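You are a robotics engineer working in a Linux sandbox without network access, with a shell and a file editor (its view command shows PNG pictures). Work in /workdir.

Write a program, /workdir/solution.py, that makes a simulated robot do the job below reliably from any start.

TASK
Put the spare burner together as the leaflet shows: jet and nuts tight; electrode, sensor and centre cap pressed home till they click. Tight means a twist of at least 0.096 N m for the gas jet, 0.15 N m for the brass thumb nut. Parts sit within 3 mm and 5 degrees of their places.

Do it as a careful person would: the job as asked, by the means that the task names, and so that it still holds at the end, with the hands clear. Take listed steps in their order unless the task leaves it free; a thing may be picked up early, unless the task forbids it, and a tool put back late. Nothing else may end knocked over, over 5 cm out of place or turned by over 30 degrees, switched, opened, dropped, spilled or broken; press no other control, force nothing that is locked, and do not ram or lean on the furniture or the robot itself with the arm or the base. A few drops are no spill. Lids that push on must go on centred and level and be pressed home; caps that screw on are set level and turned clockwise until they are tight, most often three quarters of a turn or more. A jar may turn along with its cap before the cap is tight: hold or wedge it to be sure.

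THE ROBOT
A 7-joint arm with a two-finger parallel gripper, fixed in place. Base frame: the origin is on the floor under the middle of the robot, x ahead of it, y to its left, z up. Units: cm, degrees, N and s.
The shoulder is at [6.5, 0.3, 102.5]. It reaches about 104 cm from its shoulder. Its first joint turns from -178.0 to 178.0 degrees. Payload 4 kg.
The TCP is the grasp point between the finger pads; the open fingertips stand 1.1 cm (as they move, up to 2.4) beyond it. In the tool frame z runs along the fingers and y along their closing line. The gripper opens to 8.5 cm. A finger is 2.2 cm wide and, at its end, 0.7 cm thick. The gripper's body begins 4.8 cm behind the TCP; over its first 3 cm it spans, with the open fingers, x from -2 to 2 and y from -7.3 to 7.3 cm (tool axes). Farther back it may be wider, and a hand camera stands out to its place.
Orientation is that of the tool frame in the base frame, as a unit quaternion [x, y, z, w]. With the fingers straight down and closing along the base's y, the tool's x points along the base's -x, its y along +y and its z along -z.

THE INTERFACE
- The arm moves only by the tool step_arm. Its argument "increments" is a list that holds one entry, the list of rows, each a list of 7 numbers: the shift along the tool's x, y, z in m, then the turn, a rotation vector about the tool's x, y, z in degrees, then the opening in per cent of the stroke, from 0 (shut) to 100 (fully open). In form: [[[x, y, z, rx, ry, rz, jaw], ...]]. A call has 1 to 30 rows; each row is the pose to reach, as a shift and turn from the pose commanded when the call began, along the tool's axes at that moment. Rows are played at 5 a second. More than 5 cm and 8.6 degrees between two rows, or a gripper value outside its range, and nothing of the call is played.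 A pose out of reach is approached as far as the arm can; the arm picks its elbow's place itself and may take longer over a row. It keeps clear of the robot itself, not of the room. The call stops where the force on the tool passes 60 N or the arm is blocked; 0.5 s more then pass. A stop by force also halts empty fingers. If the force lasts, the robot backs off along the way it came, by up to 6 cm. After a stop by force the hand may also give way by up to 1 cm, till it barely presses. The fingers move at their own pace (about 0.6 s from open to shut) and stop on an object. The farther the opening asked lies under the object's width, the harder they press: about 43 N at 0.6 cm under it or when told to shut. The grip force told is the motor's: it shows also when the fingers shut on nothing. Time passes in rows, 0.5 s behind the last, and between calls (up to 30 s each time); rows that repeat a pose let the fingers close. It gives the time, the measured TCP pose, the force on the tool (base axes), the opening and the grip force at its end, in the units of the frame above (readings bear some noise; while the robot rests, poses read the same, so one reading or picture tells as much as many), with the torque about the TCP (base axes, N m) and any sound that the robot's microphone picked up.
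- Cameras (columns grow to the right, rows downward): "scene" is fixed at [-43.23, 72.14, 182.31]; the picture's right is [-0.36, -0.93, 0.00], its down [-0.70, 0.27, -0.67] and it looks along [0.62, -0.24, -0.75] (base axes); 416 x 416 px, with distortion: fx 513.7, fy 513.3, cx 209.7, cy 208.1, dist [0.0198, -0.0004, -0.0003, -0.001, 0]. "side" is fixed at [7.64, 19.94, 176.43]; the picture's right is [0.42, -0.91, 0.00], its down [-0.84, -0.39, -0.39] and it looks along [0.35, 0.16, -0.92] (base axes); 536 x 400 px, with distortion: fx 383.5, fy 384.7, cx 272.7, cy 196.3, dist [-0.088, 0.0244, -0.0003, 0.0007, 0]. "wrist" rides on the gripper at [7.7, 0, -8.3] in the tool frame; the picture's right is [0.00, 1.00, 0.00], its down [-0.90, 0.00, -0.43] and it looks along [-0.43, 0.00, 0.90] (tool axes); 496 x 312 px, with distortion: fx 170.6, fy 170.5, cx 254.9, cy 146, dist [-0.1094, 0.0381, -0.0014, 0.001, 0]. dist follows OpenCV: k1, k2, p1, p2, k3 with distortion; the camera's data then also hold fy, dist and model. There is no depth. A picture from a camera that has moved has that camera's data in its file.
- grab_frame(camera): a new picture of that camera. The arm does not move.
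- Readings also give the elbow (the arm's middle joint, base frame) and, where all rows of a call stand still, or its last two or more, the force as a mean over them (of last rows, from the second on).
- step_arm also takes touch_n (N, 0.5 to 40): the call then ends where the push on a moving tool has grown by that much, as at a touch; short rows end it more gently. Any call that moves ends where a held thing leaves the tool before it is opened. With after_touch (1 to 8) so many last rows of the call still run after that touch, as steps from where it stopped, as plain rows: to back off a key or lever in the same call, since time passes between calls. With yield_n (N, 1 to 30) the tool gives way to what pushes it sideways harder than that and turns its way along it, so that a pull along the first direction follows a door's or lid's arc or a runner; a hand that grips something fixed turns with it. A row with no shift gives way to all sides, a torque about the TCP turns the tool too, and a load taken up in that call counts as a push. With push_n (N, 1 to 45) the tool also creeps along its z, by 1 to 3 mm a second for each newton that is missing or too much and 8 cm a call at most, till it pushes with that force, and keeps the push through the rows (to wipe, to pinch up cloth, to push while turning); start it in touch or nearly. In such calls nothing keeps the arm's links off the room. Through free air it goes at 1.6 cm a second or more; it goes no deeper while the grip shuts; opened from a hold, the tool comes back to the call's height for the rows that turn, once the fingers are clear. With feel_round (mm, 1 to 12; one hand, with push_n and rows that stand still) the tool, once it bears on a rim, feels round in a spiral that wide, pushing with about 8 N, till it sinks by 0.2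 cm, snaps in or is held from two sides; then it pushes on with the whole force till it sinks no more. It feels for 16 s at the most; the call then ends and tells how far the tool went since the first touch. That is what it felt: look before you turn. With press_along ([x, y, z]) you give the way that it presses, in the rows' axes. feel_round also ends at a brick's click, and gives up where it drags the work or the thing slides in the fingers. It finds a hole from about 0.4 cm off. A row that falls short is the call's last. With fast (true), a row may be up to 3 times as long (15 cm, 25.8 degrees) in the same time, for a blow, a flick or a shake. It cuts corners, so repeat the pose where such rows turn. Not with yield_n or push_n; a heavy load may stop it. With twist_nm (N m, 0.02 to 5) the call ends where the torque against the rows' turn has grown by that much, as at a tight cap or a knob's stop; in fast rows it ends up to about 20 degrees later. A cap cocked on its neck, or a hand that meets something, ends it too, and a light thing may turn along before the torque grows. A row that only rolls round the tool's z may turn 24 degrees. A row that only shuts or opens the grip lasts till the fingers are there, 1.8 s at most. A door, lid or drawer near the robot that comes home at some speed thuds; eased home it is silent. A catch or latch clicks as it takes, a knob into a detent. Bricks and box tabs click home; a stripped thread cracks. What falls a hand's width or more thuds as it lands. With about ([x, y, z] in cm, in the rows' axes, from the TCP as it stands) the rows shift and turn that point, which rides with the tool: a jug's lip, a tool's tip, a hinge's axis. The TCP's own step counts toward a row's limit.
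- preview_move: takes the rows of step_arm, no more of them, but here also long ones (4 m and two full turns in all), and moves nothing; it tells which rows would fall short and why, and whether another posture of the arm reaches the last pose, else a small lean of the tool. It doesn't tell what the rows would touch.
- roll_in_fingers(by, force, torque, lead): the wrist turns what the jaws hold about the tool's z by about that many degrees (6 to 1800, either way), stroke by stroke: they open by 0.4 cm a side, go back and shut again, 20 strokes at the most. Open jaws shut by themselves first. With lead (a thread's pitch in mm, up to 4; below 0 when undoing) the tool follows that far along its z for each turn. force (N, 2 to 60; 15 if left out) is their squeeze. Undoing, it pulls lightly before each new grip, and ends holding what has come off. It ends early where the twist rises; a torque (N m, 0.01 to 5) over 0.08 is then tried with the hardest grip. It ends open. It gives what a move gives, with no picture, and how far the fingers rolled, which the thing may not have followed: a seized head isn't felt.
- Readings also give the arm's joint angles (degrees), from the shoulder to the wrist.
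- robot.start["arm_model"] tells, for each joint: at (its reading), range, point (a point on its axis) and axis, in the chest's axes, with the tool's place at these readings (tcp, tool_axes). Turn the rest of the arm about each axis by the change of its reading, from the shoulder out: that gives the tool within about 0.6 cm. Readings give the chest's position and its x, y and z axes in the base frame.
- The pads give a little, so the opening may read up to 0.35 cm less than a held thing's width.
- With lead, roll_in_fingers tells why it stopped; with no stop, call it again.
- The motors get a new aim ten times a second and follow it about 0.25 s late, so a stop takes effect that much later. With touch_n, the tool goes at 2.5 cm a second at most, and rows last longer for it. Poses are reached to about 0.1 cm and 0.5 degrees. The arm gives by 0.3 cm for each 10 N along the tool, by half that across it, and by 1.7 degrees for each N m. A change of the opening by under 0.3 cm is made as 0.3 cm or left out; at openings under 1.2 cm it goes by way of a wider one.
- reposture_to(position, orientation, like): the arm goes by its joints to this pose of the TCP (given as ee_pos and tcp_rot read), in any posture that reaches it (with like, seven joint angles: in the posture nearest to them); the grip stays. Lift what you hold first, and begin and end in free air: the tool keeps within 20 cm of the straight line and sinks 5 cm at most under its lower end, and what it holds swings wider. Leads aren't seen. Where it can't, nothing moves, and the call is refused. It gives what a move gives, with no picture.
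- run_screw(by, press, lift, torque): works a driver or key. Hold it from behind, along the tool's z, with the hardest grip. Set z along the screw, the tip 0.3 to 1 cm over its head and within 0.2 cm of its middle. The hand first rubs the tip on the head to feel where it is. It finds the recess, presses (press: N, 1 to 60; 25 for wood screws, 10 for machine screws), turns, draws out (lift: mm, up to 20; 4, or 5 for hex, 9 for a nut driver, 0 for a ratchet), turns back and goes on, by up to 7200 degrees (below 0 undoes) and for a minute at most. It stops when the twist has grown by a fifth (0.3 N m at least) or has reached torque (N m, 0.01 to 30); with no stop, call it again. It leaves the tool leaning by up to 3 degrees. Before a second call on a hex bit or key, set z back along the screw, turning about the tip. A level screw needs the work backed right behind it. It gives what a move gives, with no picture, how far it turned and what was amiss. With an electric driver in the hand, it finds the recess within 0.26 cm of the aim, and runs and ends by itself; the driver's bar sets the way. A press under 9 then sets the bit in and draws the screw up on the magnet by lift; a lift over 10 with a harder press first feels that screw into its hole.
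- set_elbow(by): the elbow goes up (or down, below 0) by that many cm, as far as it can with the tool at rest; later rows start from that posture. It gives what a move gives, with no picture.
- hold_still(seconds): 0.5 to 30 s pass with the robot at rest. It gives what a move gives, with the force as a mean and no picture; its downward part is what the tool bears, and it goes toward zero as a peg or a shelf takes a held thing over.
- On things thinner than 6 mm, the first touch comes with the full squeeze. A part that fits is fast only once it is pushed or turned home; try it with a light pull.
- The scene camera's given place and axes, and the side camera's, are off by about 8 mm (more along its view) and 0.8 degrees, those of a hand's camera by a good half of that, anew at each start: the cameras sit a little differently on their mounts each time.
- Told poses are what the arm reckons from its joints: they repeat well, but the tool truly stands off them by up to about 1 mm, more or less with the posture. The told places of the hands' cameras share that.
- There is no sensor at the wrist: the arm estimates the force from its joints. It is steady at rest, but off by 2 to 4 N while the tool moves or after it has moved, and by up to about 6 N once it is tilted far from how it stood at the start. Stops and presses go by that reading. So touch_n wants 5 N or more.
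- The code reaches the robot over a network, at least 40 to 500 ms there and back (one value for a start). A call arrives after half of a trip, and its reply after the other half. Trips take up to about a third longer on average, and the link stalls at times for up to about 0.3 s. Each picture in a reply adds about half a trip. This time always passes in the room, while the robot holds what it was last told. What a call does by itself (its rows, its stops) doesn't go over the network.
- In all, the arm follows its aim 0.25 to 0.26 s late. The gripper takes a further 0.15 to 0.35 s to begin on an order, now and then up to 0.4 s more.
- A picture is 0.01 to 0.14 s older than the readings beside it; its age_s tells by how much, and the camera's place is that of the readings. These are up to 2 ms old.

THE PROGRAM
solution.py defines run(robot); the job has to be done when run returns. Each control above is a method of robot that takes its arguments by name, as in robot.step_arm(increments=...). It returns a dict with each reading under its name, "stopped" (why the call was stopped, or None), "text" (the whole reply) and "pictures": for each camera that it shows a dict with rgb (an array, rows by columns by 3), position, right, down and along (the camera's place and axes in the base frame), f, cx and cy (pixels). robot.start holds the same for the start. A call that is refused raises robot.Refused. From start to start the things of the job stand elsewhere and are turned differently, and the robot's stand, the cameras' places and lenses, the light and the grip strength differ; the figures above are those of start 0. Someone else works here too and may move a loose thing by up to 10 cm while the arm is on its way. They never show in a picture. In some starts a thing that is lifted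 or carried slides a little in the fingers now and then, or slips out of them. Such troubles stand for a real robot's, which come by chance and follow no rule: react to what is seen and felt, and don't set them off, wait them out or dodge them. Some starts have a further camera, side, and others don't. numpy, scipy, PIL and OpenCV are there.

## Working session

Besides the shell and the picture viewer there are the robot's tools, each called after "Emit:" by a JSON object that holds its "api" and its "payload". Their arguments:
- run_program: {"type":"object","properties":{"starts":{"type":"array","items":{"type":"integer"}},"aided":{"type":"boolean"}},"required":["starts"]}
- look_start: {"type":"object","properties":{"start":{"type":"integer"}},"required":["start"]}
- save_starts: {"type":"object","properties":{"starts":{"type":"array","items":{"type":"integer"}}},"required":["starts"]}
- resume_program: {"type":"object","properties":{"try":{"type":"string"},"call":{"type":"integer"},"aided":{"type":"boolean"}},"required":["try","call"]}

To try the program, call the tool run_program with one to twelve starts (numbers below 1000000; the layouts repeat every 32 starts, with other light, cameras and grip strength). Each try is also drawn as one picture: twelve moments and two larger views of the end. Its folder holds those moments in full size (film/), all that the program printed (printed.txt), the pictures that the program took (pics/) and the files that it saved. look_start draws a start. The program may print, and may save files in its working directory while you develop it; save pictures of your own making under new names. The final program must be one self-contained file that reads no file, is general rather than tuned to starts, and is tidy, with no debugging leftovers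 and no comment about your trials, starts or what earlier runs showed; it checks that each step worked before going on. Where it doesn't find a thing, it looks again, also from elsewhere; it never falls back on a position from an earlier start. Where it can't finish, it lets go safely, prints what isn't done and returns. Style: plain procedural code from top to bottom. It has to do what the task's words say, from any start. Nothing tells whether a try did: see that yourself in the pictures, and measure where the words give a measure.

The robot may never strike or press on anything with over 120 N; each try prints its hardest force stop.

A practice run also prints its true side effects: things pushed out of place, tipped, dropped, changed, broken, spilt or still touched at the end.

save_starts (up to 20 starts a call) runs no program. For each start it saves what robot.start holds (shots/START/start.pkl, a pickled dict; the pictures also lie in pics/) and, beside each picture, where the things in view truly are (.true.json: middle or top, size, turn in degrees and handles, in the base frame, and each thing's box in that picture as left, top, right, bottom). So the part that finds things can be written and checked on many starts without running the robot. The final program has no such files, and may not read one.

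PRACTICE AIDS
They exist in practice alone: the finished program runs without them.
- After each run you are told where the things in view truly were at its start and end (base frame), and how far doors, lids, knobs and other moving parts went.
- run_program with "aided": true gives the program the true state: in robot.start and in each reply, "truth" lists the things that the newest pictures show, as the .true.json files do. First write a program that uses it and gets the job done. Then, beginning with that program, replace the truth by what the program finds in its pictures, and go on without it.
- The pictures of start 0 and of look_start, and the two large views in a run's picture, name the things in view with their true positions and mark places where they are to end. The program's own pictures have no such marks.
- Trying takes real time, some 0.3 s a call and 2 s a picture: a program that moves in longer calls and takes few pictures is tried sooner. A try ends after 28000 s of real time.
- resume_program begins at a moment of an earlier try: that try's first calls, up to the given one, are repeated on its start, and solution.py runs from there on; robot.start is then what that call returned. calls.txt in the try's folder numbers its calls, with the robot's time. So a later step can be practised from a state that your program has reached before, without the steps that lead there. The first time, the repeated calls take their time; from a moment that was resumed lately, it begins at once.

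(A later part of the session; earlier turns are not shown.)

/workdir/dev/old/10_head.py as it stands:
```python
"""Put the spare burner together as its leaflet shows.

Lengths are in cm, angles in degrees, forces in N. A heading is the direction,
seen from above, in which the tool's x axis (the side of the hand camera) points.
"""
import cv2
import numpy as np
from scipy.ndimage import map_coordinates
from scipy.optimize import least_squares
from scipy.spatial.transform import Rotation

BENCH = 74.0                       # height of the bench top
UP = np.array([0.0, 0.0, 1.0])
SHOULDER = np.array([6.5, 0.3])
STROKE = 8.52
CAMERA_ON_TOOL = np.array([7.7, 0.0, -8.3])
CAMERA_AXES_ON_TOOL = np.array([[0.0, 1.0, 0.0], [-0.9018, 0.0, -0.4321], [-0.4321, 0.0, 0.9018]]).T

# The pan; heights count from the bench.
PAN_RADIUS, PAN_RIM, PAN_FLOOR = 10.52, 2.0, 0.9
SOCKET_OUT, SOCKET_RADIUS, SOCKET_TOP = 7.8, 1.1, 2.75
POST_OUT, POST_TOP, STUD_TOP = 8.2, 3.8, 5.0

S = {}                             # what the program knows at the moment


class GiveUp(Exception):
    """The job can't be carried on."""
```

View /workdir/dev/v.png

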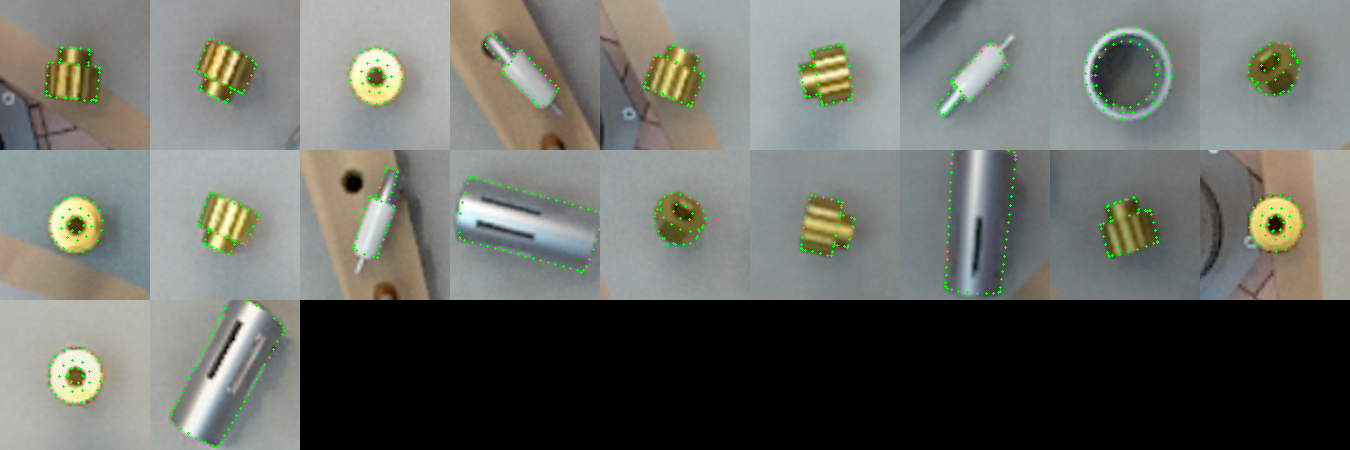

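```bash
cd /workdir; ls; wc -l src/*.py dev/*.py; cat src/10_head.py src/20_cam.py
```

```text
dev
pics
runs
shots
solution.py
src
start0
    92 src/10_head.py
   127 src/20_cam.py
   172 src/22_edges.py
   194 src/25_arm.py
   167 src/30_pan.py
   141 src/40_parts.py
   221 src/50_grip.py
   195 src/60_fit.py
    19 src/90_run.py
    33 dev/ba.py
    66 dev/base.py
     5 dev/build.py
    27 dev/cal1.py
    10 dev/cases.py
    12 dev/data.py
    12 dev/draw.py
     8 dev/ed.py
    33 dev/feas.py
    53 dev/geo.py
     2 dev/h.py
     3 dev/lib.py
    15 dev/m_feel.py
    19 dev/m_feel2.py
   135 dev/main_aided.py
    13 dev/main_data.py
    36 dev/main_data2.py
    14 dev/mk.py
    14 dev/mont.py
     7 dev/prof.py
    38 dev/rh.py
    24 dev/s.py
     8 dev/sheet.py
    12 dev/slides.py
    12 dev/t.py
    19 dev/t2.py
    30 dev/t3.py
     8 dev/t_cal.py
    13 dev/t_pan.py
     8 dev/tr.py
    62 dev/wrap.py
    14 dev/zoom.py
  2093 total
"""Put the spare burner together as its leaflet shows.

The hand camera measures the pan and the parts by matching their shapes to the edges in its
pictures. Each part is then picked up, set on its place, made fast and looked at once more.

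Lengths are in cm, angles in degrees, forces in N. Heights count from the bench top. A heading is
the direction, seen from above, in which the tool's x axis (the side of the hand camera) points.
"""
import cv2
import numpy as np
from scipy.ndimage import map_coordinates
from scipy.optimize import least_squares
from scipy.spatial.transform import Rotation

BENCH = 74.0
UP = np.array([0.0, 0.0, 1.0])
SHOULDER = np.array([6.5, 0.3, 102.5])
UPPER_ARM, FOREARM, WRIST_TO_TCP = 42.1, 31.4, 31.0
STROKE = 8.52
CAMERA_ON_TOOL = np.array([7.7, 0.0, -8.3])
CAMERA_AXES_ON_TOOL = np.array([[0.0, 1.0, 0.0], [-0.9018, 0.0, -0.4321], [-0.4321, 0.0, 0.9018]]).T

# The bench stands against the wall of a glass dome, which leans in over it: the dome's middle as seen
# from the pan (out, left, height) and its radius. Then points of the hand and the room that each needs.
DOME, DOME_RADIUS = (-192.3, 90.5, -26.8), 252.3
HAND_POINTS = np.array([[0, 0, -WRIST_TO_TCP], [10, 4, -6.3], [10, -4, -6.3], [10, 4, -12], [10, -4, -12],
                        [0, 7.3, -6], [0, -7.3, -6]])
HAND_ROOM = np.array([10.5, 3, 3, 3, 3, 3.5, 3.5])

PAN_RADIUS, PAN_FLOOR, SOCKET_OUT, SOCKET_TOP, POST_OUT, HOLDER_TOP = 10.55, 0.9, 7.8, 2.8, 8.2, 2.0

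JET, SLEEVE, ELECTRODE, SENSOR = "gas jet", "air sleeve", "spark electrode", "flame sensor"
RING, NUT, CAP, GUARD = "burner ring", "brass thumb nut", "centre cap", "spark guard"
PROBES = (ELECTRODE, SENSOR)

# Half sections of the round things as (radius, height): out along the foot, then up the outside.
SECTIONS = {
    JET: [[(0.45, 0), (1.1, 0), (1.1, 0.9), (0.93, 0.95), (0.4, 1.8), (0, 1.8)]],
    SLEEVE: [[(1.6, 0), (1.9, 0), (1.9, 2.8), (1.62, 2.8)]],
    ELECTRODE: [[(0, 0), (0.3, 0), (0.3, 1.4), (0.65, 1.4), (0.62, 3.85), (0.1, 4.0), (0.1, 4.9), (0, 4.9)]],
    SENSOR: [[(0, 0), (0.3, 0), (0.3, 1.4), (0.65, 1.4), (0.65, 2.95), (0.3, 3.1), (0.27, 4.9), (0, 5.1)]],
    RING: [[(4.8, 0.8), (5.55, 0.7), (5.55, 1.32), (4.75, 1.32)], [(0, 0), (1.72, 0), (1.72, 2.42), (0, 2.42)],
           [(0, 2.42), (0.9, 2.42), (0.9, 3.1), (0, 3.1)]],
    NUT: [[(0.36, 0), (0.68, 0), (0.68, 0.7), (1.23, 0.7), (1.23, 2.17), (0.36, 2.17)]],
    CAP: [[(0, 0), (2.42, 0), (2.42, 0.9), (0, 1.4)]],
    GUARD: [[(0, 0), (1.42, 0), (1.39, 6.1), (0, 6.2)]],
    "pan": [[(0, 0), (10.52, 0), (10.55, 2.1), (10.14, 2.1), (9.85, 0.95), (0, 0.95)],
            [(0, 0.95), (1.52, 0.95), (1.43, 1.5), (0, 1.5)], [(0, 1.5), (0.4, 1.5), (0.4, 2.4), (0, 2.4)]],
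    "socket": [[(0.42, 0.9), (1.09, 0.9), (1.09, 2.8), (0.42, 2.8)]],
    "post": [[(0, 0.9), (0.87, 0.9), (0.79, 3.73), (0, 3.73)], [(0, 3.73), (0.23, 3.73), (0.23, 5.0), (0, 5.0)]],
}

# width: between the fingers. grip: the fingertips' height over the foot; lift: the same for carrying, where it
# differs. entry, meet, seat: the foot's height where it strikes the rim when it is off centre, where it comes
# to rest when it is on, and when it is home. aside: an offset at which it surely strikes that rim.
# lead, torque: for screwing. shoulder: where a push fit can be pressed from above.
PARTS = {
    JET: dict(width=2.15, grip=0.2, entry=2.4, meet=1.98, seat=1.5, aside=0.6, lead=1.5, torque=0.2),
    SLEEVE: dict(width=3.75, grip=1.2, entry=1.5, meet=0.92, seat=0.92, aside=0.3),
    ELECTRODE: dict(width=1.3, grip=1.85, entry=2.8, meet=1.62, seat=1.55, aside=0.7, shoulder=4.0),
    SENSOR: dict(width=1.3, grip=1.85, entry=2.8, meet=1.62, seat=1.55, aside=0.7, shoulder=3.1),
    RING: dict(width=3.6, grip=1.5, entry=5.0, meet=3.76, seat=3.76, aside=0.6),
    NUT: dict(width=2.4, grip=1.1, lift=0.5, entry=5.0, meet=4.74, seat=4.1, aside=0.5, lead=1.0, torque=0.28),
    CAP: dict(width=4.8, grip=0.25, entry=6.85, meet=6.38, seat=6.2, aside=0.65, shoulder=1.4),
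    GUARD: dict(width=2.9, grip=4.5, entry=2.8, meet=0.9, seat=0.9, aside=0.42),
}

# The tilts at which a dropped part may come to rest, and the tilt from which a part falls back on its foot.
TIPS = {JET: (90, 132), SLEEVE: (90,), ELECTRODE: (90,), SENSOR: (90,), NUT: (90, 180), GUARD: (90,)}
STEADY = {JET: 55, SLEEVE: 45, RING: 45, NUT: 15, CAP: 45, GUARD: 12}

# For each part a ring on it (radius, height), and the bounds of the colour seen there. A colour is the
# logarithm of red over green, of green over blue, and of the brightness, all against the pan's floor.
BRASS = ([-0.05, 0.45, -0.7], [0.35, 1.5, 1.5])
COLOURS = {
    JET: (0.6, 0.9, BRASS), NUT: (0.75, 1.5, BRASS), RING: (0.4, 2.8, BRASS),
    SLEEVE: (1.2, 1.5, ([-0.25, -0.25, -0.6], [0.35, 0.4, 1.2])),
    GUARD: (0.8, 4.0, ([-0.25, -0.25, -0.4], [0.25, 0.3, 1.5])),
    CAP: (1.5, 1.0, ([-0.2, -0.2, -0.7], [0.15, 0.15, 0.4])),
    ELECTRODE: (0.2, 2.7, ([-0.2, -0.15, 0.55], [0.2, 0.2, 2.0])),
    SENSOR: (0.3, 2.2, ([0.4, 0.3, -0.8], [1.1, 1.2, 0.6])),
}

# The leaflet's steps: a part and its place, out toward the orange socket and to the left of that.
STEPS = [(JET, 0, 0), (SLEEVE, 0, 0), (ELECTRODE, -SOCKET_OUT, 0), (SENSOR, SOCKET_OUT, 0), (RING, 0, 0),
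         (NUT, 0, POST_OUT), (NUT, 0, -POST_OUT), (CAP, 0, 0), (GUARD, -SOCKET_OUT, 0)]

S = {}                             # what the program knows at the moment


class GiveUp(Exception):
    """The job can't be carried on."""


# ---------------------------------------------------------------- geometry and cameras

def unit(v):
    return v / np.maximum(np.linalg.norm(v, axis=-1, keepdims=True), 1e-9)


def level(angle):
    """The level unit vector with this heading."""
    a = np.radians(angle)
    return np.stack([np.cos(a), np.sin(a), np.zeros_like(a)], -1)


def heading_of(v):
    return float(np.degrees(np.arctan2(v[1], v[0])))


def wrap(angle, period=360.0):
    return (angle + period / 2) % period - period / 2


def at(place, height):
    """The point at this height over the bench, straight over or under place."""
    return np.array([place[0], place[1], BENCH + height])


def gap(a, b):
    """Distance seen from above."""
    return float(np.hypot(a[0] - b[0], a[1] - b[1]))


def turn(vector):
    return Rotation.from_rotvec(vector, degrees=True).as_matrix()


def fingertip(opening):
    """How far the fingertips stand beyond the TCP at this opening."""
    return float(np.sqrt(5.7 ** 2 - (opening / 2 - 0.55) ** 2) - 3.23)


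def camera(picture, opening=None):
    """A picture with its lens and pose. The opening is given for the hand camera alone."""
    left, _, right = np.linalg.svd(np.column_stack([picture["right"], picture["down"], picture["along"]]))
    rgb = cv2.GaussianBlur(picture["rgb"].astype(np.float32), (0, 0), 0.6)
    cam = {"told": (np.array(picture["position"], float), left @ right),
           "lens": np.array([[picture["f"], 0, picture["cx"]],
                             [0, picture.get("fy", picture["f"]), picture["cy"]], [0, 0, 1]], float),
           "dist": np.array(picture.get("dist", np.zeros(5)), float)}
    cam["origin"], cam["axes"] = cam["told"]
    free = np.ones(rgb.shape[:2], np.float32)
    if opening is not None:
        cam["tool"] = cam["axes"] @ CAMERA_AXES_ON_TOOL.T
        cam["tcp"] = cam["origin"] - cam["tool"] @ CAMERA_ON_TOOL
        remount(cam, S["mount"])
        free = clear_of_hand(cam, free.shape, opening)
    # Both maps end with a layer that tells where the room is seen. The first holds the colours'
    # logarithms, the second the edges' directions as the cosine and sine of twice their angle.
    light = np.log(rgb + 15)
    dx, dy = cv2.Sobel(light, -1, 1, 0) / 8, cv2.Sobel(light, -1, 0, 1) / 8
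    scale = free / ((dx * dx + dy * dy).sum(2) + 0.08 ** 2)
    cam["light"] = np.dstack([light, free])
    cam["grain"] = np.dstack([(dx * dx - dy * dy).sum(2) * scale, 2 * (dx * dy).sum(2) * scale, free])
    return cam


def remount(cam, mount):
    """Correct the told pose by how the camera truly sits: a shift and a turn in its own axes."""
    origin, axes = cam["told"]
    cam["origin"], cam["axes"] = origin + axes @ mount[:3], axes @ turn(mount[3:6])


def project(cam, points):
    """Pixels of points; those far outside the field of view come out as NaN."""
    q = (points - cam["origin"]) @ cam["axes"]
    depth = np.where(q[..., 2] > 0.5, q[..., 2], np.nan)
    x, y = q[..., 0] / depth, q[..., 1] / depth
    r = x * x + y * y
    k1, k2, p1, p2, k3 = cam["dist"]
    scale = np.where(r < 4.0, 1 + r * (k1 + r * (k2 + r * k3)), np.nan)
    lens = cam["lens"]
    return np.stack([lens[0, 0] * (x * scale + 2 * p1 * x * y + p2 * (r + 2 * x * x)) + lens[0, 2],
                     lens[1, 1] * (y * scale + 2 * p2 * x * y + p1 * (r + 2 * y * y)) + lens[1, 2]], -1)


def hand_boxes(opening):
    """Boxes that hold the gripper, as lower and upper corners in the tool frame."""
    tip, inner = fingertip(opening), opening / 2
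    boxes = [([-2.1, -4.0, -9.0], [2.1, 4.0, -4.7]), ([-3.9, -4.0, -12.0], [3.9, 4.0, -6.2])]
    for low, high in (([-1.15, inner - 0.05, tip - 3.9], [1.15, inner + 0.8, tip + 0.05]),
                      ([-1.5, inner + 0.2, tip - 4.6], [1.5, inner + 1.7, tip - 3.3]),
                      ([-2.0, min(inner, 0.6 + 0.35 * inner), -8.0], [2.0, inner + 2.6, tip - 5.0]),
                      ([-1.5, inner + 0.5, -8.0], [1.5, max(inner + 3.3, 6.2), tip - 4.8])):
        boxes += [(low, high), ([low[0], -high[1], low[2]], [high[0], -low[1], high[2]])]
    return np.array(boxes)


def clear_of_hand(cam, shape, opening):
    """The mask of the hand camera's pixels that the gripper doesn't cover."""
    pixels = np.stack(np.meshgrid(np.arange(0.5, shape[1], 2), np.arange(0.5, shape[0], 2)), -1)
    flat = cv2.undistortPoints(pixels.reshape(-1, 1, 2), cam["lens"], cam["dist"]).reshape(-1, 2)
    rays = np.column_stack([flat, np.ones(len(flat))]) @ cam["axes"].T @ cam["tool"] + 1e-9
    eye = (cam["origin"] - cam["tcp"]) @ cam["tool"]
    covered = np.zeros(len(rays), bool)
    for low, high in hand_boxes(opening):
        a, b = (low - eye) / rays, (high - eye) / rays
        covered |= np.maximum(np.minimum(a, b).max(1), 0) < np.maximum(a, b).min(1)
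    free = cv2.resize((~covered).reshape(pixels.shape[:2]).astype(np.float32), shape[::-1],
                      interpolation=cv2.INTER_NEAREST)
    return cv2.erode(free, np.ones((3, 3), np.uint8))


def sample(layers, pixels):
    """A map's values at a two-dimensional array of pixels; zero off the picture."""
    return cv2.remap(layers, np.nan_to_num(pixels, nan=-9.0).astype(np.float32), None, cv2.INTER_LINEAR)


def colours(cam, points):
    """The colours' logarithms at a two-dimensional array of points, and which of these are seen."""
    values = sample(cam["light"], project(cam, points))
    return values[..., :3], values[..., 3] > 0.99


def lattice(*ranges):
    """All combinations of values; each range gives the reach to both sides of zero, and the step."""
    values = [np.arange(-round(reach / step), round(reach / step) + 1) * step for reach, step in ranges]
    return np.stack(np.meshgrid(*values, indexing="ij"), -1)
```

```bash
cd /workdir; cat src/22_edges.py src/25_arm.py
```

```text
# ---------------------------------------------------------------- shapes and their outlines
# A thing has a name, a foot (the middle of its underside), a frame whose z is its axis, and a
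# floor: the height under which it can't be seen. Edges are rows of a point and a direction.

def upright(name, foot, yaw=0.0, floor=-1.0):
    return {"name": name, "foot": np.array(foot, float), "frame": turn(yaw * UP), "floor": floor}


def circle(radius, height, middle=0.0):
    angles = np.linspace(0, 360, int(np.clip(14 * radius, 6, 48)), endpoint=False)
    return np.hstack([radius * level(angles) + [middle, 0, height], level(angles + 90)])


def line(start, end, spacing=0.4):
    start, end = np.array(start, float), np.array(end, float)
    count = int(np.linalg.norm(end - start) / spacing) + 1
    points = start + (np.arange(count)[:, None] + 0.5) / count * (end - start)
    return np.hstack([points, np.tile(unit(end - start), (count, 1))])


def make_shape(sections, edges=()):
    """The rims, the flanks' points and a map of the solid for a body of revolution."""
    edges, flanks, solid = list(edges), [np.zeros((0, 6))], np.zeros((150, 240), np.uint8)
    for section in sections:
        cv2.fillPoly(solid, [np.round(20 * np.array(section) + [0, 4]).astype(np.int32)], 1)
        edges += [circle(radius, height) for radius, height in section if radius > 0.2]
        flanks += [line((a[0], 0, a[1]), (b[0], 0, b[1])) for a, b in zip(section, section[1:])
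                   if b[1] - a[1] > 0.5 and b[0] > 0.2]
    edges, flanks = np.vstack(edges), np.vstack(flanks)
    skin = np.vstack([edges] + [circle(radius, height) for radius, _, height in flanks[::2, :3]])[:, :3]
    return {"edges": edges, "flanks": flanks, "solid": cv2.erode(solid, np.ones((3, 3))), "skin": skin,
            "radius": skin[:, 0].max(), "height": max([0] + [h for section in sections for _, h in section])}


SHAPES = {name: make_shape(sections) for name, sections in SECTIONS.items()}
SHAPES["flats"] = make_shape([], [line(1.21 * level(a - 30.0) + 0.95 * UP, 1.21 * level(a + 30.0) + 0.95 * UP, 0.25)
                                  for a in range(0, 360, 60)])
SHAPES["lugs"] = make_shape([], [circle(0.37, 0.42, end * POST_OUT) for end in (1, -1)] * 2
                            + [line((end * 6, side * 1.1, 0.42), (end * POST_OUT, side * 1.1, 0.42), 0.3)
                               for end in (1, -1) for side in (1, -1)])
DETAILS = {JET: ("flats", 60), RING: ("lugs", 180)}      # what shows a part's turn, and its period


def middle_of(thing):
    return thing["foot"] + thing["frame"][:, 2] * SHAPES[thing["name"]]["height"] / 2


def tilt_of(thing):
    return float(np.degrees(np.arccos(np.clip(thing["frame"][2, 2], -1, 1))))


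def skin_of(thing):
    """Points all over a thing."""
    names = [thing["name"]] + ["lugs"] * (thing["name"] == RING)
    return thing["foot"] + np.vstack([SHAPES[name]["skin"] for name in names]) @ thing["frame"].T


def blank_out(cam, thing):
    """Take a thing out of a picture."""
    pixels = project(cam, skin_of(thing))
    pixels = pixels[np.isfinite(pixels).all(1)].astype(np.int32)
    for layers in (cam["light"], cam["grain"]) * (len(pixels) > 2):
        cv2.fillConvexPoly(layers, cv2.convexHull(pixels), 0)


def outline(things, eye):
    """The points and directions of the edges that the things show to an eye."""
    found = []
    for thing in things:
        shape, view = SHAPES[thing["name"]], (eye - thing["foot"]) @ thing["frame"]
        flanks = shape["flanks"][shape["flanks"][:, 0] < 0.75 * np.hypot(*view[:2])]
        edges = [shape["edges"]]
        for side in (1, -1):
            out = level(heading_of(view) + side * np.degrees(np.arccos(flanks[:, 0] / np.hypot(*view[:2]))))
            edges.append(np.hstack([flanks[:, 0:1] * out + flanks[:, 2:3] * UP,
                                    flanks[:, 3:4] * out + flanks[:, 5:6] * UP]))
        points, directions = np.hsplit(np.vstack(edges), 2)
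        way = points[:, None] + unit(view - points)[:, None] * np.geomspace(0.15, 7, 14)[:, None]
        hidden = sample(shape["solid"], 20 * np.dstack([np.hypot(way[..., 0], way[..., 1]), way[..., 2]]) + [0, 4])
        points, directions = thing["foot"] + points @ thing["frame"].T, directions @ thing["frame"].T
        found.append(np.hstack([points, directions])[~hidden.any(1) & (points[:, 2] > BENCH + thing["floor"] - 0.1)])
    return np.hsplit(np.vstack(found), 2)


# ---------------------------------------------------------------- matching outlines to pictures
# A motion is a shift and a turn (a rotation vector about the first thing's foot), six numbers.

SHIFT_X, SHIFT_Y, SHIFT_Z, TURN_X, TURN_Y, TURN_Z = np.eye(6)
SLIDE = np.array([SHIFT_X, SHIFT_Y])
SLIDE_AND_TURN = np.array([SHIFT_X, SHIFT_Y, TURN_Z])


def displaced(points, motion, pivot):
    return pivot + motion[:3] + (points - pivot) @ turn(motion[3:]).T


def moved(things, motion):
    return [{**thing, "foot": displaced(thing["foot"], motion, things[0]["foot"]),
             "frame": turn(motion[3:]) @ thing["frame"]} for thing in things]


def with_details(thing):
    return [thing] + [{**thing, "name": DETAILS[name][0]} for name in DETAILS if name == thing["name"]]


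def edge_normals(cam, points, directions):
    pixels = project(cam, points)
    along = np.nan_to_num(unit(project(cam, points + 0.02 * directions) - pixels))
    return pixels, np.column_stack([-along[:, 1], along[:, 0]])


def support(views, things, motions=(SHIFT_X,), amounts=np.zeros((1, 1))):
    """How well the pictures' edges follow the things' outline (1 at best), for rows of small motions."""
    total, count = np.zeros(len(amounts)), 12.0
    for cam in views:
        points, directions = outline(things, cam["origin"])
        if len(points) == 0:
            continue
        pixels, normals = edge_normals(cam, points, directions)
        slopes = [(project(cam, displaced(points, 0.1 * m, things[0]["foot"])) - pixels).ravel() * 10 for m in motions]
        grain = sample(cam["grain"], pixels + (amounts @ slopes).reshape(len(amounts), -1, 2))
        total += grain[..., 0] @ (normals[:, 0] ** 2 - normals[:, 1] ** 2) + grain[..., 1] @ (2 * normals.prod(1))
        count += grain[..., 2].sum(1)
    return total / count


def align(views, things, motions, *ranges):
    """Move the things to the best supported place on a lattice of motions."""
    amounts = lattice(*ranges).reshape(-1, len(ranges))
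    return moved(things, amounts[support(views, things, motions, amounts).argmax()] @ motions)


def find_edges(cam, things, span):
    """Search up to span pixels across the outline for the picture's edges.

    Returns the outline's points, the edges' pixels, their normals and how much each is to be trusted.
    """
    points, directions = outline(things, cam["origin"])
    pixels, normals = edge_normals(cam, points, directions)
    steps = np.arange(-span - 1, span + 1.01, 0.25)
    across = np.nan_to_num(pixels[:, None] + normals[:, None] * steps[:, None], nan=-9.0)
    layers = np.stack([map_coordinates(cam["light"][..., c], [across[..., 1], across[..., 0]], order=1)
                       for c in range(4)], -1)
    colour = np.exp(layers[..., :3])
    strength, steps = np.linalg.norm(colour[:, 4:] - colour[:, :-4], axis=2), steps[2:-2]
    peak = np.zeros(strength.shape, bool)
    peak[:, 2:-2] = (strength[:, 2:-2] >= strength[:, 1:-3]) & (strength[:, 2:-2] > strength[:, 3:-1])
    merit = np.sqrt(strength) * peak * np.exp(-0.5 * (steps / (0.8 * span)) ** 2)
    k, i = np.clip(merit.argmax(1), 2, len(steps) - 3), np.arange(len(pixels))
    before, top, after = strength[i, k - 2], strength[i, k], strength[i, k + 2]
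    offset = steps[k] + 0.25 * np.clip((before - after) / np.minimum(before - 2 * top + after, -1e-6), -1, 1)
    trust = np.clip((top - 3) / 8, 0, 1) * peak[i, k] * (layers[..., 3].min(1) > 0.99)
    return points, np.nan_to_num(pixels + normals * offset[:, None]), normals, trust


def edge_misses(cam, edges, motion, pivot):
    """How far across their edges the moved points lie, in pixels, weighted by trust."""
    points, pixels, normals, trust = edges
    return np.nan_to_num(((project(cam, displaced(points, motion, pivot)) - pixels) * normals).sum(1)) * trust


def refine(views, things, motions):
    """Move things that are nearly in place onto the edges, to a fraction of a pixel."""
    for span in (2.0, 1.25):
        found = [(cam, find_edges(cam, things, span)) for cam in views]
        fit = least_squares(lambda x: np.concatenate([0.3 * x] + [edge_misses(cam, edges, x @ motions, things[0]["foot"])
                                                                  for cam, edges in found]),
                            np.zeros(len(motions)), loss="soft_l1", f_scale=0.3, max_nfev=15)
        things = moved(things, fit.x @ motions)
    return things


# ---------------------------------------------------------------- moving the arm
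# A pose is [x, y, z, heading, pitch]. The pitch turns the tool about its closing line: above 0
# the fingers point toward the camera's side. The heading isn't wrapped, as the wrist has its ends.

def tool_axes(heading, pitch=0.0):
    x = level(heading)
    return np.column_stack([x, np.cross(-UP, x), -UP]) @ turn([0, pitch, 0])


def measured():
    """The TCP and the tool's axes as last read."""
    return np.array(S["reading"]["ee_pos"], float), Rotation.from_quat(S["reading"]["tcp_rot"]).as_matrix()


def outward(place):
    """The heading from the shoulder to a place."""
    return heading_of(np.array(place[:2]) - SHOULDER[:2])


def take_reading(reply):
    S["reading"] = reply
    S["snaps"] += any(line.startswith("heard") and ("snap" in line or "click" in line)
                      for line in reply["text"].splitlines())
    return reply


def resync():
    """Take the measured pose for the commanded one."""
    tcp, axes = measured()
    guess = outward(tcp) + S["reading"]["joint angles"][6]
    heading = guess + wrap(heading_of(axes[:, 1]) + 90 - guess)
    pitch = np.degrees(np.arctan2(axes[:, 2] @ level(heading), -axes[2, 2]))
    S["aim"], S["pose"] = (tcp, axes), np.array([*tcp, heading, pitch])


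def play(poses, openings, **options):
    """Run one call through these poses; True if it got to the last one."""
    origin, axes = S["aim"]
    rows = []
    for pose, opening in zip(poses, openings):
        spin = Rotation.from_matrix(axes.T @ tool_axes(*pose[3:])).as_rotvec(degrees=True)
        rows.append([*((pose[:3] - origin) @ axes / 100), *spin, np.clip(100 * opening / STROKE, 0, 100)])
    reply = take_reading(S["robot"].step_arm(increments=[np.array(rows).tolist()], **options))
    S["opening"] = openings[-1]
    tcp, now = measured()
    goal, goal_axes = poses[-1][:3], tool_axes(*poses[-1][3:])
    miss = Rotation.from_matrix(goal_axes.T @ now).as_rotvec(degrees=True)
    arrived = not reply["stopped"] and np.linalg.norm(tcp - goal) < 0.6 and np.linalg.norm(miss) < 3
    if arrived and "push_n" not in options:
        # The joints settle a little off each time, so the reading only nudges the reckoning.
        S["aim"], S["pose"] = (goal + 0.25 * (tcp - goal), goal_axes @ turn(0.25 * miss)), poses[-1].copy()
    else:
        resync()
    return arrived


def move(*waypoints, opening=None, pace=4.0, **options):
    """Go through waypoints at pace cm a row; what a waypoint leaves out stays as it is."""
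    opening = S["opening"] if opening is None else opening
    poses, last = [], S["pose"]
    for waypoint in waypoints:
        goal = np.concatenate([waypoint, last[len(waypoint):]])
        count = int(max(np.linalg.norm(goal[:3] - last[:3]) / pace, np.linalg.norm(goal[3:] - last[3:]) / 7.5)) + 1
        poses += list(np.linspace(last, goal, count + 1)[1:])
        last = goal
    for first in range(0, len(poses), 22):
        batch = poses[first:first + 22]
        if not play(batch, [opening] * len(batch), **options):
            return False
    return True


def descend(goal, pace=0.5):
    """Go down to a pose, but stop at a touch; True if nothing was in the way."""
    for _ in range(3):
        before = S["pose"][2]
        if move(goal, pace=pace, touch_n=7):
            return True
        if before - S["pose"][2] < 0.25:
            break
    return False


def nudge(shift):
    """Shift the commanded pose, wherever the tool is being held."""
    origin, axes = S["aim"]
    row = np.array([*(shift @ axes / 100), 0, 0, 0, 100 * S["opening"] / STROKE])
    take_reading(S["robot"].step_arm(increments=[[row.tolist()]]))
    S["aim"], S["pose"] = (origin + shift, axes), S["pose"] + [*shift, 0, 0]


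def carried(spot):
    """Where a point that rides with the tool is."""
    tcp, axes = measured()
    return tcp + axes @ spot


def sink(spot, goal, force):
    """Lower a point of the tool along the plumb line through goal, in small corrected steps.

    It ends at goal, at a snap, or where it pushes with that force; then the push is taken off.
    """
    snaps, drift = S["snaps"], np.zeros(3)
    for _ in range(45):
        before = carried(spot)
        if before[2] <= goal[2] or S["snaps"] > snaps:
            break
        aside = np.clip(drift + 0.7 * (goal - before) * [1, 1, 0], -0.25, 0.25) - drift
        drift += aside
        nudge(aside - 0.14 * UP)
        excess = S["reading"]["ft_force"][2] - S["idle force"] - force
        if excess > 4 or (excess > 0 and before[2] - carried(spot)[2] < 0.06):
            break
    reached, strain = carried(spot), measured()[0][2] - S["pose"][2]
    if strain > 0.2:
        nudge((strain - 0.1) * UP)
    return reached


def set_fingers(opening):
    play([S["pose"]] * 2, [opening] * 2)
    return S["reading"]["opening"]


def stand_tall(place, heading):
    """Go by the joints to a high pose with the elbow straight up."""
    like = [outward(place), 20, 0, 90, 0, 70, heading - outward(place)]
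    try:
        take_reading(S["robot"].reposture_to(
            position=[float(v) for v in place], like=[float(v) for v in like],
            orientation=Rotation.from_matrix(tool_axes(heading)).as_quat().tolist()))
        resync()
    except S["robot"].Refused:
        move([*S["pose"][:2], max(S["pose"][2], place[2])], [*place, heading, 0.0])


def raise_elbow():
    """Turns swing the elbow aside, and the arm's small errors change with it; so set it upright again."""
    if abs(S["reading"]["joint angles"][2]) > 15:
        try:
            take_reading(S["robot"].set_elbow(by=30))
            resync()
        except S["robot"].Refused:
            pass


def travel(goal, opening=None, height=11.0):
    """Go up to a height, across, and down to a pose. On the way across the tool doesn't lean far."""
    here, top = S["pose"], max(BENCH + height, goal[2])
    legs = [[*here[:2], max(top, here[2])]] * bool(here[2] < top - 0.3)
    if abs(here[4]) > 25 and (gap(here, goal) > 2 or abs(here[3] - goal[3]) > 5):
        legs.append([*here[:2], max(top, here[2]), here[3], np.clip(here[4], -10, 25)])
    if abs(goal[4]) > 25 and (gap(here, goal) > 2 or abs(here[3] - goal[3]) > 5):
        legs.append([*goal[:2], top, goal[3], np.clip(goal[4], -10, 25)])
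    if legs and not move(*legs, pace=3.0) and S["reading"]["stopped"]:
        return False
    way = np.linspace(S["pose"], [*goal[:2], top, *goal[3:]], 9)[1:]
    detour = [] if all(map(reachable, way[:-1])) else map(within_reach, way[:-1])
    move(*detour, way[-1], opening=opening, pace=2.5)
    raise_elbow()
    return move(goal, pace=2.0)


def look():
    return camera(S["robot"].grab_frame(camera="wrist")["pictures"]["wrist"], S["reading"]["opening"])


def reachable(pose):
    """Whether the arm, elbow up, gets to this pose with some room left in its joints and toward the wall."""
    axes = tool_axes(*pose[3:])
    hand = pose[:3] + HAND_POINTS @ axes.T
    if S["dome"] is not None and (np.linalg.norm(hand - S["dome"], axis=1) + HAND_ROOM).max() > DOME_RADIUS:
        return False
    wrist, span = hand[0], np.linalg.norm(hand[0] - SHOULDER)
    if not 25.5 < span < UPPER_ARM + FOREARM - 1.5 or abs(pose[3] - outward(wrist)) > 145:
        return False
    dip = np.arccos((span ** 2 + FOREARM ** 2 - UPPER_ARM ** 2) / (2 * span * FOREARM))
    slope = np.arcsin((wrist[2] - SHOULDER[2]) / span) - dip
    return (np.cos(slope) * level(outward(wrist)) + np.sin(slope) * UP) @ axes[:, 2] > np.cos(np.radians(110))


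def within_reach(pose):
    """The nearest pose, in toward the shoulder or out from it, that the arm gets to."""
    shifted = (pose + [*(step * level(outward(pose))), 0, 0] for step in sorted(range(-20, 21), key=abs))
    return next(filter(reachable, shifted), pose)


def look_from(place, heading):
    """A picture with the open hand upright at or near a place."""
    heading = outward(place) + np.clip(heading - outward(place), -140, 140)
    travel(within_reach(np.array([*place, heading, 0.0])), STROKE, place[2] - BENCH)
    return look()
```

```bash
cd /workdir; cat src/30_pan.py src/40_parts.py
```

```text
# ---------------------------------------------------------------- finding the pan

def spot_pan(cam, centre, reach):
    """Look for a dark disc on a light ground that bears an orange and a white socket.

    Returns a score and the pose: the middle's x and y and the heading of the orange socket.
    """
    cell = 0.5
    grid = at(centre, 1.2) + lattice((reach + 14, cell), (reach + 14, cell)) @ np.eye(2, 3)
    light, seen = colours(cam, grid)
    light, seen = light.mean(2), seen.astype(np.float32)
    x, y = lattice((14, cell), (14, cell)).T
    radius, sector = np.hypot(x, y), np.floor(np.arctan2(y, x) * 4 / np.pi) % 8

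    def mean_over(mask):
        kernel = (mask / mask.sum()).astype(np.float32)
        share = cv2.filter2D(seen, -1, kernel, borderType=cv2.BORDER_CONSTANT)
        total = cv2.filter2D(light * seen, -1, kernel, borderType=cv2.BORDER_CONSTANT)
        return total / np.maximum(share, 1e-3), share > 0.5

    steps = []
    for k in range(8):
        outside, ok_out = mean_over((sector == k) & (radius > 11.3) & (radius < 13))
        inside, ok_in = mean_over((sector == k) & (radius > 7.5) & (radius < 9.7))
        steps.append(np.where(ok_out & ok_in, np.clip(outside - inside, -1, 1.2), 0))
    steps = np.sort(steps, 0)
    disc = (steps[1:5].mean(0) + steps.mean(0)) / 2
    peaks = np.argwhere((disc == cv2.dilate(disc, np.ones((9, 9), np.uint8))) & (disc > 0.1))
    best = (0.0, None)
    for row, column in sorted(peaks, key=lambda p: -disc[p[0], p[1]])[:6]:
        middle = at(grid[row, column], SOCKET_TOP - 0.3)
        angles = np.arange(0.0, 360.0, 2.0)
        band = middle + level(angles)[:, None] * np.linspace(SOCKET_OUT - 1, SOCKET_OUT + 1, 5)[:, None]
        colour, visible = colours(cam, band)
        colour = (colour - np.median(colour, (0, 1))) * visible[..., None]
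        orange = (colour[..., 0] - colour[..., 2]).mean(1)
        white = np.roll(colour.min(2).mean(1), len(angles) // 2)
        pair = np.minimum(orange, 2 * white) + 0.3 * (orange + white)
        pair = sum(np.roll(pair, k) for k in range(-2, 3)) / 5
        score = float(disc[row, column] * min(pair.max(), 1.0))
        if score > best[0]:
            best = (score, np.array([middle[0], middle[1], angles[pair.argmax()]]))
    return best


def on_pan(out, left, height, pan=None):
    """A point given from the pan's middle: out toward the orange socket, and to the left of that."""
    pan = S["pan"] if pan is None else pan
    return at(pan, height) + out * level(pan[2]) + left * level(pan[2] + 90)


def pan_pieces(pan):
    return ([upright("pan", at(pan, 0), pan[2])]
            + [upright("socket", on_pan(out, 0, 0, pan)) for out in (SOCKET_OUT, -SOCKET_OUT)]
            + [upright("post", on_pan(0, left, 0, pan)) for left in (POST_OUT, -POST_OUT)])


def pan_pose(pieces, near):
    """The pose of these pieces, with its heading wrapped to lie near that of another."""
    return np.array([*pieces[0]["foot"][:2], near[2] + wrap(heading_of(pieces[0]["frame"][:, 0]) - near[2])])


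def trace_pan(cam, pan):
    """The pan's pieces where one picture shows them, though the camera's pose be somewhat off."""
    motions = np.array([SHIFT_X, SHIFT_Y, SHIFT_Z, TURN_Z])
    pieces = align([cam], pan_pieces(pan), motions, (1.5, 0.15), (1.5, 0.15), (1.2, 0.3), (4, 2))
    pieces = align([cam], pieces, motions, (0.3, 0.1), (0.3, 0.1), (0.4, 0.1), (3, 0.75))
    return refine([cam], pieces, np.array([*motions, TURN_X, TURN_Y]))


def calibrate(views, pan):
    """Fit the pan's pose and how the hand camera sits on its mount to several pictures of the pan."""
    def misses(x):
        rows = [x[:3] / 2, x[3:6] / 3, x[9:] * 12]
        for cam, edges, slack in zip(views, found, x[9:].reshape(-1, 3)):
            remount(cam, x[:6])
            rows.append(edge_misses(cam, edges, np.array([*(slack + [x[6], x[7], 0]), 0, 0, x[8]]), at(pan, 0)))
        return np.concatenate(rows)

    traces = [trace_pan(cam, pan) for cam in views]
    mount = S["mount"]
    for _ in range(3):
        found = []
        for cam, pieces in zip(views, traces):
            points, *rest = find_edges(cam, pieces, 1.5)
            points = at(pan, 0) + (points - pieces[0]["foot"]) @ pieces[0]["frame"] @ turn(pan[2] * UP).T
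            found.append((points, *rest))
        x = least_squares(misses, np.append(mount, np.zeros(3 + 3 * len(views))),
                          loss="soft_l1", f_scale=0.4, max_nfev=30).x
        mount, pan = x[:6], pan + x[6:9]
        for cam in views:
            remount(cam, mount)
        traces = [pan_pieces(pan)] * len(views)
    if np.abs(x[9:]).max() > 0.15 or support(views, traces[0])[0] < 0.4:
        return False
    S["mount"], S["pan"] = mount, pan
    return True


def find_pan():
    """Find the pan from afar, then measure it from several sides with the hand camera."""
    start = S["robot"].start
    sightings = [spot_pan(camera(picture, start["opening"] if name == "wrist" else None), (40, 15), 70)
                 for name, picture in start["pictures"].items()]
    leads = [pan for score, pan in sorted(sightings, key=lambda s: -s[0]) if score > 0.25]
    leads += [np.array([*(SHOULDER[:2] + 55 * level(angle)[:2]), angle]) for angle in (45, 10, 80, -25, -60)]
    for lead in leads:
        lookout = at(lead, 33) - 8 * level(outward(lead))
        stand_tall(lookout, outward(lead) + 80)
        score, pan = spot_pan(look(), lookout, 35)
        if score < 0.3:
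            continue
        pan[2] = outward(pan) + wrap(pan[2] - outward(pan))
        S["dome"], views = on_pan(*DOME, pan), []
        for out, left, height, heading in ((0, 0, 17, 90), (0, 8, 18, 90), (0, -6, 18, 90), (0, 0, 9, 90), (0, 0, 9, 0),
                                           (0, 0, 9, -90), (-10, -16, 18, -90), (-10, -2, 18, -90)):
            views.append(look_from(on_pan(out, left, height, pan), pan[2] + heading))
            if len(views) == 1:
                closer = spot_pan(views[0], pan, 6)[1]
                pan = pan_pose(trace_pan(views[0], pan if closer is None else closer), pan)
        if calibrate(views, pan):
            floor = [colours(cam, at(S["pan"], PAN_FLOOR) + circle(5, 0)[None, :, :3]) for cam in views]
            S["dome"] = on_pan(*DOME)
            S["grey"] = np.median(np.vstack([light[seen] for light, seen in floor]), 0)
            return
        move(at(S["pose"], 30))
        S["dome"] = None
    raise GiveUp("the burner pan wasn't found")


def seated(step, height, pan=None):
    """A step's part on its place, with its foot at this height."""
    name, out, left = step
    pan = S["pan"] if pan is None else pan
    return upright(name, on_pan(out, left, height, pan), pan[2] + 90, SOCKET_TOP if name in PROBES else height)


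def fitted_parts(pan=None):
    return [seated(step, PARTS[step[0]]["seat"], pan) for step in S["done"]]


def burner_in_view(pan):
    """The pan and what is on it by now, but for what the ring hides."""
    things = pan_pieces(pan) + fitted_parts(pan)
    for ring in [thing for thing in things if thing["name"] == RING]:
        things = [thing for thing in things if thing["name"] not in ("post", JET, SLEEVE)] + with_details(ring)[1:]
    return things


def pan_has_moved(cam, weight):
    """Check the pan against a new picture. A clear shift is taken over in full, a slight one by this weight."""
    for pan in (S["pan"], None):
        if pan is None:
            pan = spot_pan(cam, S["pan"], 12)[1]
            if pan is None:
                break
            pan = pan_pose(trace_pan(cam, pan), S["pan"])
        things = align([cam], burner_in_view(pan), SLIDE_AND_TURN, (0.8, 0.1), (0.8, 0.1), (4, 0.5))
        things = refine([cam], things, SLIDE_AND_TURN)
        if support([cam], things)[0] > 0.35:
            change = pan_pose(things, S["pan"]) - S["pan"]
            shifted = np.hypot(*change[:2]) > 0.22 or abs(change[2]) > 1.0
            S["pan"] = S["pan"] + (1 if shifted else weight) * change
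            return shifted
    return False


# ---------------------------------------------------------------- finding the parts

def tint(views, thing):
    """How well the colour at the thing's place suits it; 1 at best."""
    radius, height, (low, high) = COLOURS[thing["name"]]
    ring = thing["foot"] + circle(radius, height)[:, :3] @ thing["frame"].T
    light = np.vstack([light[seen] for light, seen in (colours(cam, ring[None]) for cam in views)])
    if len(light) == 0:
        return 0.0
    red, green, blue = np.median(light, 0) - S["grey"]
    colour = np.array([red - green, green - blue, (red + green + blue) / 3])
    off = np.linalg.norm(colour - np.clip(colour, low, high))
    return float(np.exp(-(off / 0.25) ** 2))


def standing(name):
    """The part as it is laid out, over the origin."""
    return [upright(name, at((0, 0), 0.6), floor=HOLDER_TOP) if name in PROBES else upright(name, at((0, 0), 0))]


def fallen(name, step):
    """The other ways in which the part may rest over the origin: tipped every so many degrees round, or on its head."""
    shape, ways = SHAPES[name], []
    for tilt in TIPS.get(name, ()):
        for angle in np.arange(0.0, 360.0, 360 if tilt == 180 else step):
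            thing = {**upright(name, (0, 0, 0)), "frame": turn(angle * UP) @ turn([0, tilt, 0])}
            foot = at(-middle_of(thing), -skin_of(thing)[:, 2].min())
            ways += [{**thing, "foot": foot + rest * UP} for rest in (0, HOLDER_TOP)[:1 + (name in PROBES)]]
    return ways


def scan(views, ways, tiles):
    """The likeliest sightings of a part that rests in one of these ways on one of these 4 cm tiles."""
    amounts, found = lattice((2, 0.25), (2, 0.25)).reshape(-1, 2), []
    slide = np.hstack([level(S["pan"][2] + np.array([0, 90])), np.zeros((2, 3))])
    for tile in tiles:
        near = [cam for cam in sorted(views, key=lambda cam: gap(cam["origin"], tile))
                if colours(cam, tile[None, None] + UP)[1].all()][:4]
        for way in ways if len(near) > 1 else []:
            things = moved([way], np.append(tile - BENCH * UP, np.zeros(3)))
            scores = support(near, things, slide, amounts)
            if scores.max() > 0.15:
                things = moved(things, amounts[scores.argmax()] @ slide)
                found.append((scores.max() * (0.2 + tint(near, things[0])), things, near))
    sightings = []
    for _, things, near in sorted(found, key=lambda f: -f[0])[:10 + len(ways)]:
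        thing = align(near, things, SLIDE, (0.24, 0.08), (0.24, 0.08))[0]
        if all(gap(middle_of(thing), place) > 1 for name, place in S["false leads"] if name == thing["name"]):
            sightings.append({**thing, "score": support(near, [thing])[0] * tint(near, thing)})
    return sightings


def sort_out(sightings, wanted):
    """Keep the best sightings that don't overlap, as many of each part as are wanted."""
    kept = []
    for thing in sorted(sightings, key=lambda t: -t["score"]):
        room = all(gap(middle_of(thing), middle_of(other)) + 0.4
                   > SHAPES[thing["name"]]["radius"] + SHAPES[other["name"]]["radius"] for other in kept)
        names = [other["name"] for other in kept]
        if thing["score"] > 0.25 and room and names.count(thing["name"]) < wanted.count(thing["name"]):
            kept.append(thing)
    return kept


def survey():
    """Look over the bench from two sides and list the parts that are still loose.

    If the next part has gone astray, it is also sought in the pan and fallen over.
    """
    wanted = [step[0] for step in STEPS if step not in S["done"]]
    astray, shift = wanted[0] in S["astray"], (0, 4, -4)[S["surveys"] % 3]
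    S["surveys"] += 1
    stations = [(-10 + shift, left + shift, 18, -90) for left in (-16, -2, 12, 26)]
    stations += [(shift / 2, left + shift, 18, 90) for left in (22, 8, -6, -20)]
    stations += [(-4, -8, 11, 90), (0, 3, 11, 90), (-5, 0, 11, 0), (-13, 0, 11, 0)] * astray
    views = [look_from(on_pan(out, left, height), S["pan"][2] + heading) for out, left, height, heading in stations]
    pan_has_moved(min(views, key=lambda cam: gap(cam["origin"], S["pan"])), 0)
    for cam in views:
        for thing in fitted_parts():
            blank_out(cam, thing)

    places = lattice((32, 4), (36, 4)).reshape(-1, 2)
    bench = [on_pan(out, left, 0) for out, left in places
             if np.hypot(out, left) > 9 and out < (29 if left < -2 else 13)]
    sightings = [thing for name in dict.fromkeys(wanted) for thing in scan(views, standing(name), bench)]
    if astray:
        name = wanted[0]
        ways = fallen(name, 15 if SHAPES[name]["height"] > 3 else 30)
        pan = [on_pan(out, left, PAN_FLOOR) for out, left in places if np.hypot(out, left) < 12]
        inside = scan(views, ways + standing(name) * (name not in PROBES), pan)
        sightings += scan(views, ways, bench)
        sightings += [thing for thing in inside if gap(middle_of(thing), S["pan"]) < PAN_RADIUS - 1
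                      and all(gap(middle_of(thing), piece["foot"]) > 1.2 for piece in pan_pieces(S["pan"]))]
    S["loose"] = sort_out(sightings, wanted)

    probes = [thing["foot"] for thing in S["loose"] if thing["floor"] == HOLDER_TOP]
    if len(probes) == 2 and gap(*probes) < 7:
        along = unit(probes[1] - probes[0])
        S["clutter"] = list(at(np.mean(probes, 0), HOLDER_TOP)
                            + lattice((5.5, 1.1), (2.2, 1.1)).reshape(-1, 2) @ [along, np.cross(UP, along)])


def measure(cam, thing):
    """The exact place and turn of a standing part, from a picture taken straight above it."""
    things = refine([cam], align([cam], [thing], SLIDE, (1.2, 0.08), (1.2, 0.08)), SLIDE)
    if thing["name"] not in DETAILS:
        return things[0]
    period = DETAILS[thing["name"]][1]
    things = max((moved(with_details(things[0]), angle * TURN_Z) for angle in np.arange(0, period, 1.0)),
                 key=lambda things: support([cam], things[1:])[0])
    return refine([cam], things, SLIDE_AND_TURN)[0]


def end_shade(views, middle, facing):
    """How bright the darker part of a round end is, in the pictures that face it."""
    disc = middle + 0.7 * circle(1, 0)[:, [0, 1]] @ [np.cross(UP, facing), UP]
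    light = [light[seen] for cam in views if unit(cam["origin"] - middle) @ facing > 0.25
             for light, seen in [colours(cam, disc[None])] if seen.any()]
    return np.percentile(np.vstack(light).mean(1), 30) if light else S["grey"].mean()


def resting(views, thing):
    """How a part that may have fallen over rests, from pictures taken all round it."""
    def merit(things):
        return support(views, things)[0] + 0.08 * (abs(tilt_of(things[0]) - 90) < 60)

    name, place = thing["name"], middle_of(thing)
    shift = np.array([*place[:2], PAN_FLOOR * (gap(place, S["pan"]) < PAN_RADIUS), 0, 0, 0])
    ways = [align(views, moved([way], shift), SLIDE, (2.1, 0.15), (2.1, 0.15))
            for way in standing(name) + fallen(name, 12)]
    ways = [refine(views, things, SLIDE_AND_TURN) for things in sorted(ways, key=merit)[-6:]]
    thing = max(ways, key=merit)[0]
    if name == GUARD and tilt_of(thing) > 30:
        # Its outline is the same both ways round; the foot is the open, dark end.
        axis = thing["frame"][:, 2]
        top = thing["foot"] + SHAPES[name]["height"] * axis
        if end_shade(views, top, axis) < end_shade(views, thing["foot"], -axis):
            thing = {**thing, "foot": top, "frame": turn(180 * UP) @ thing["frame"]}
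    return thing
```

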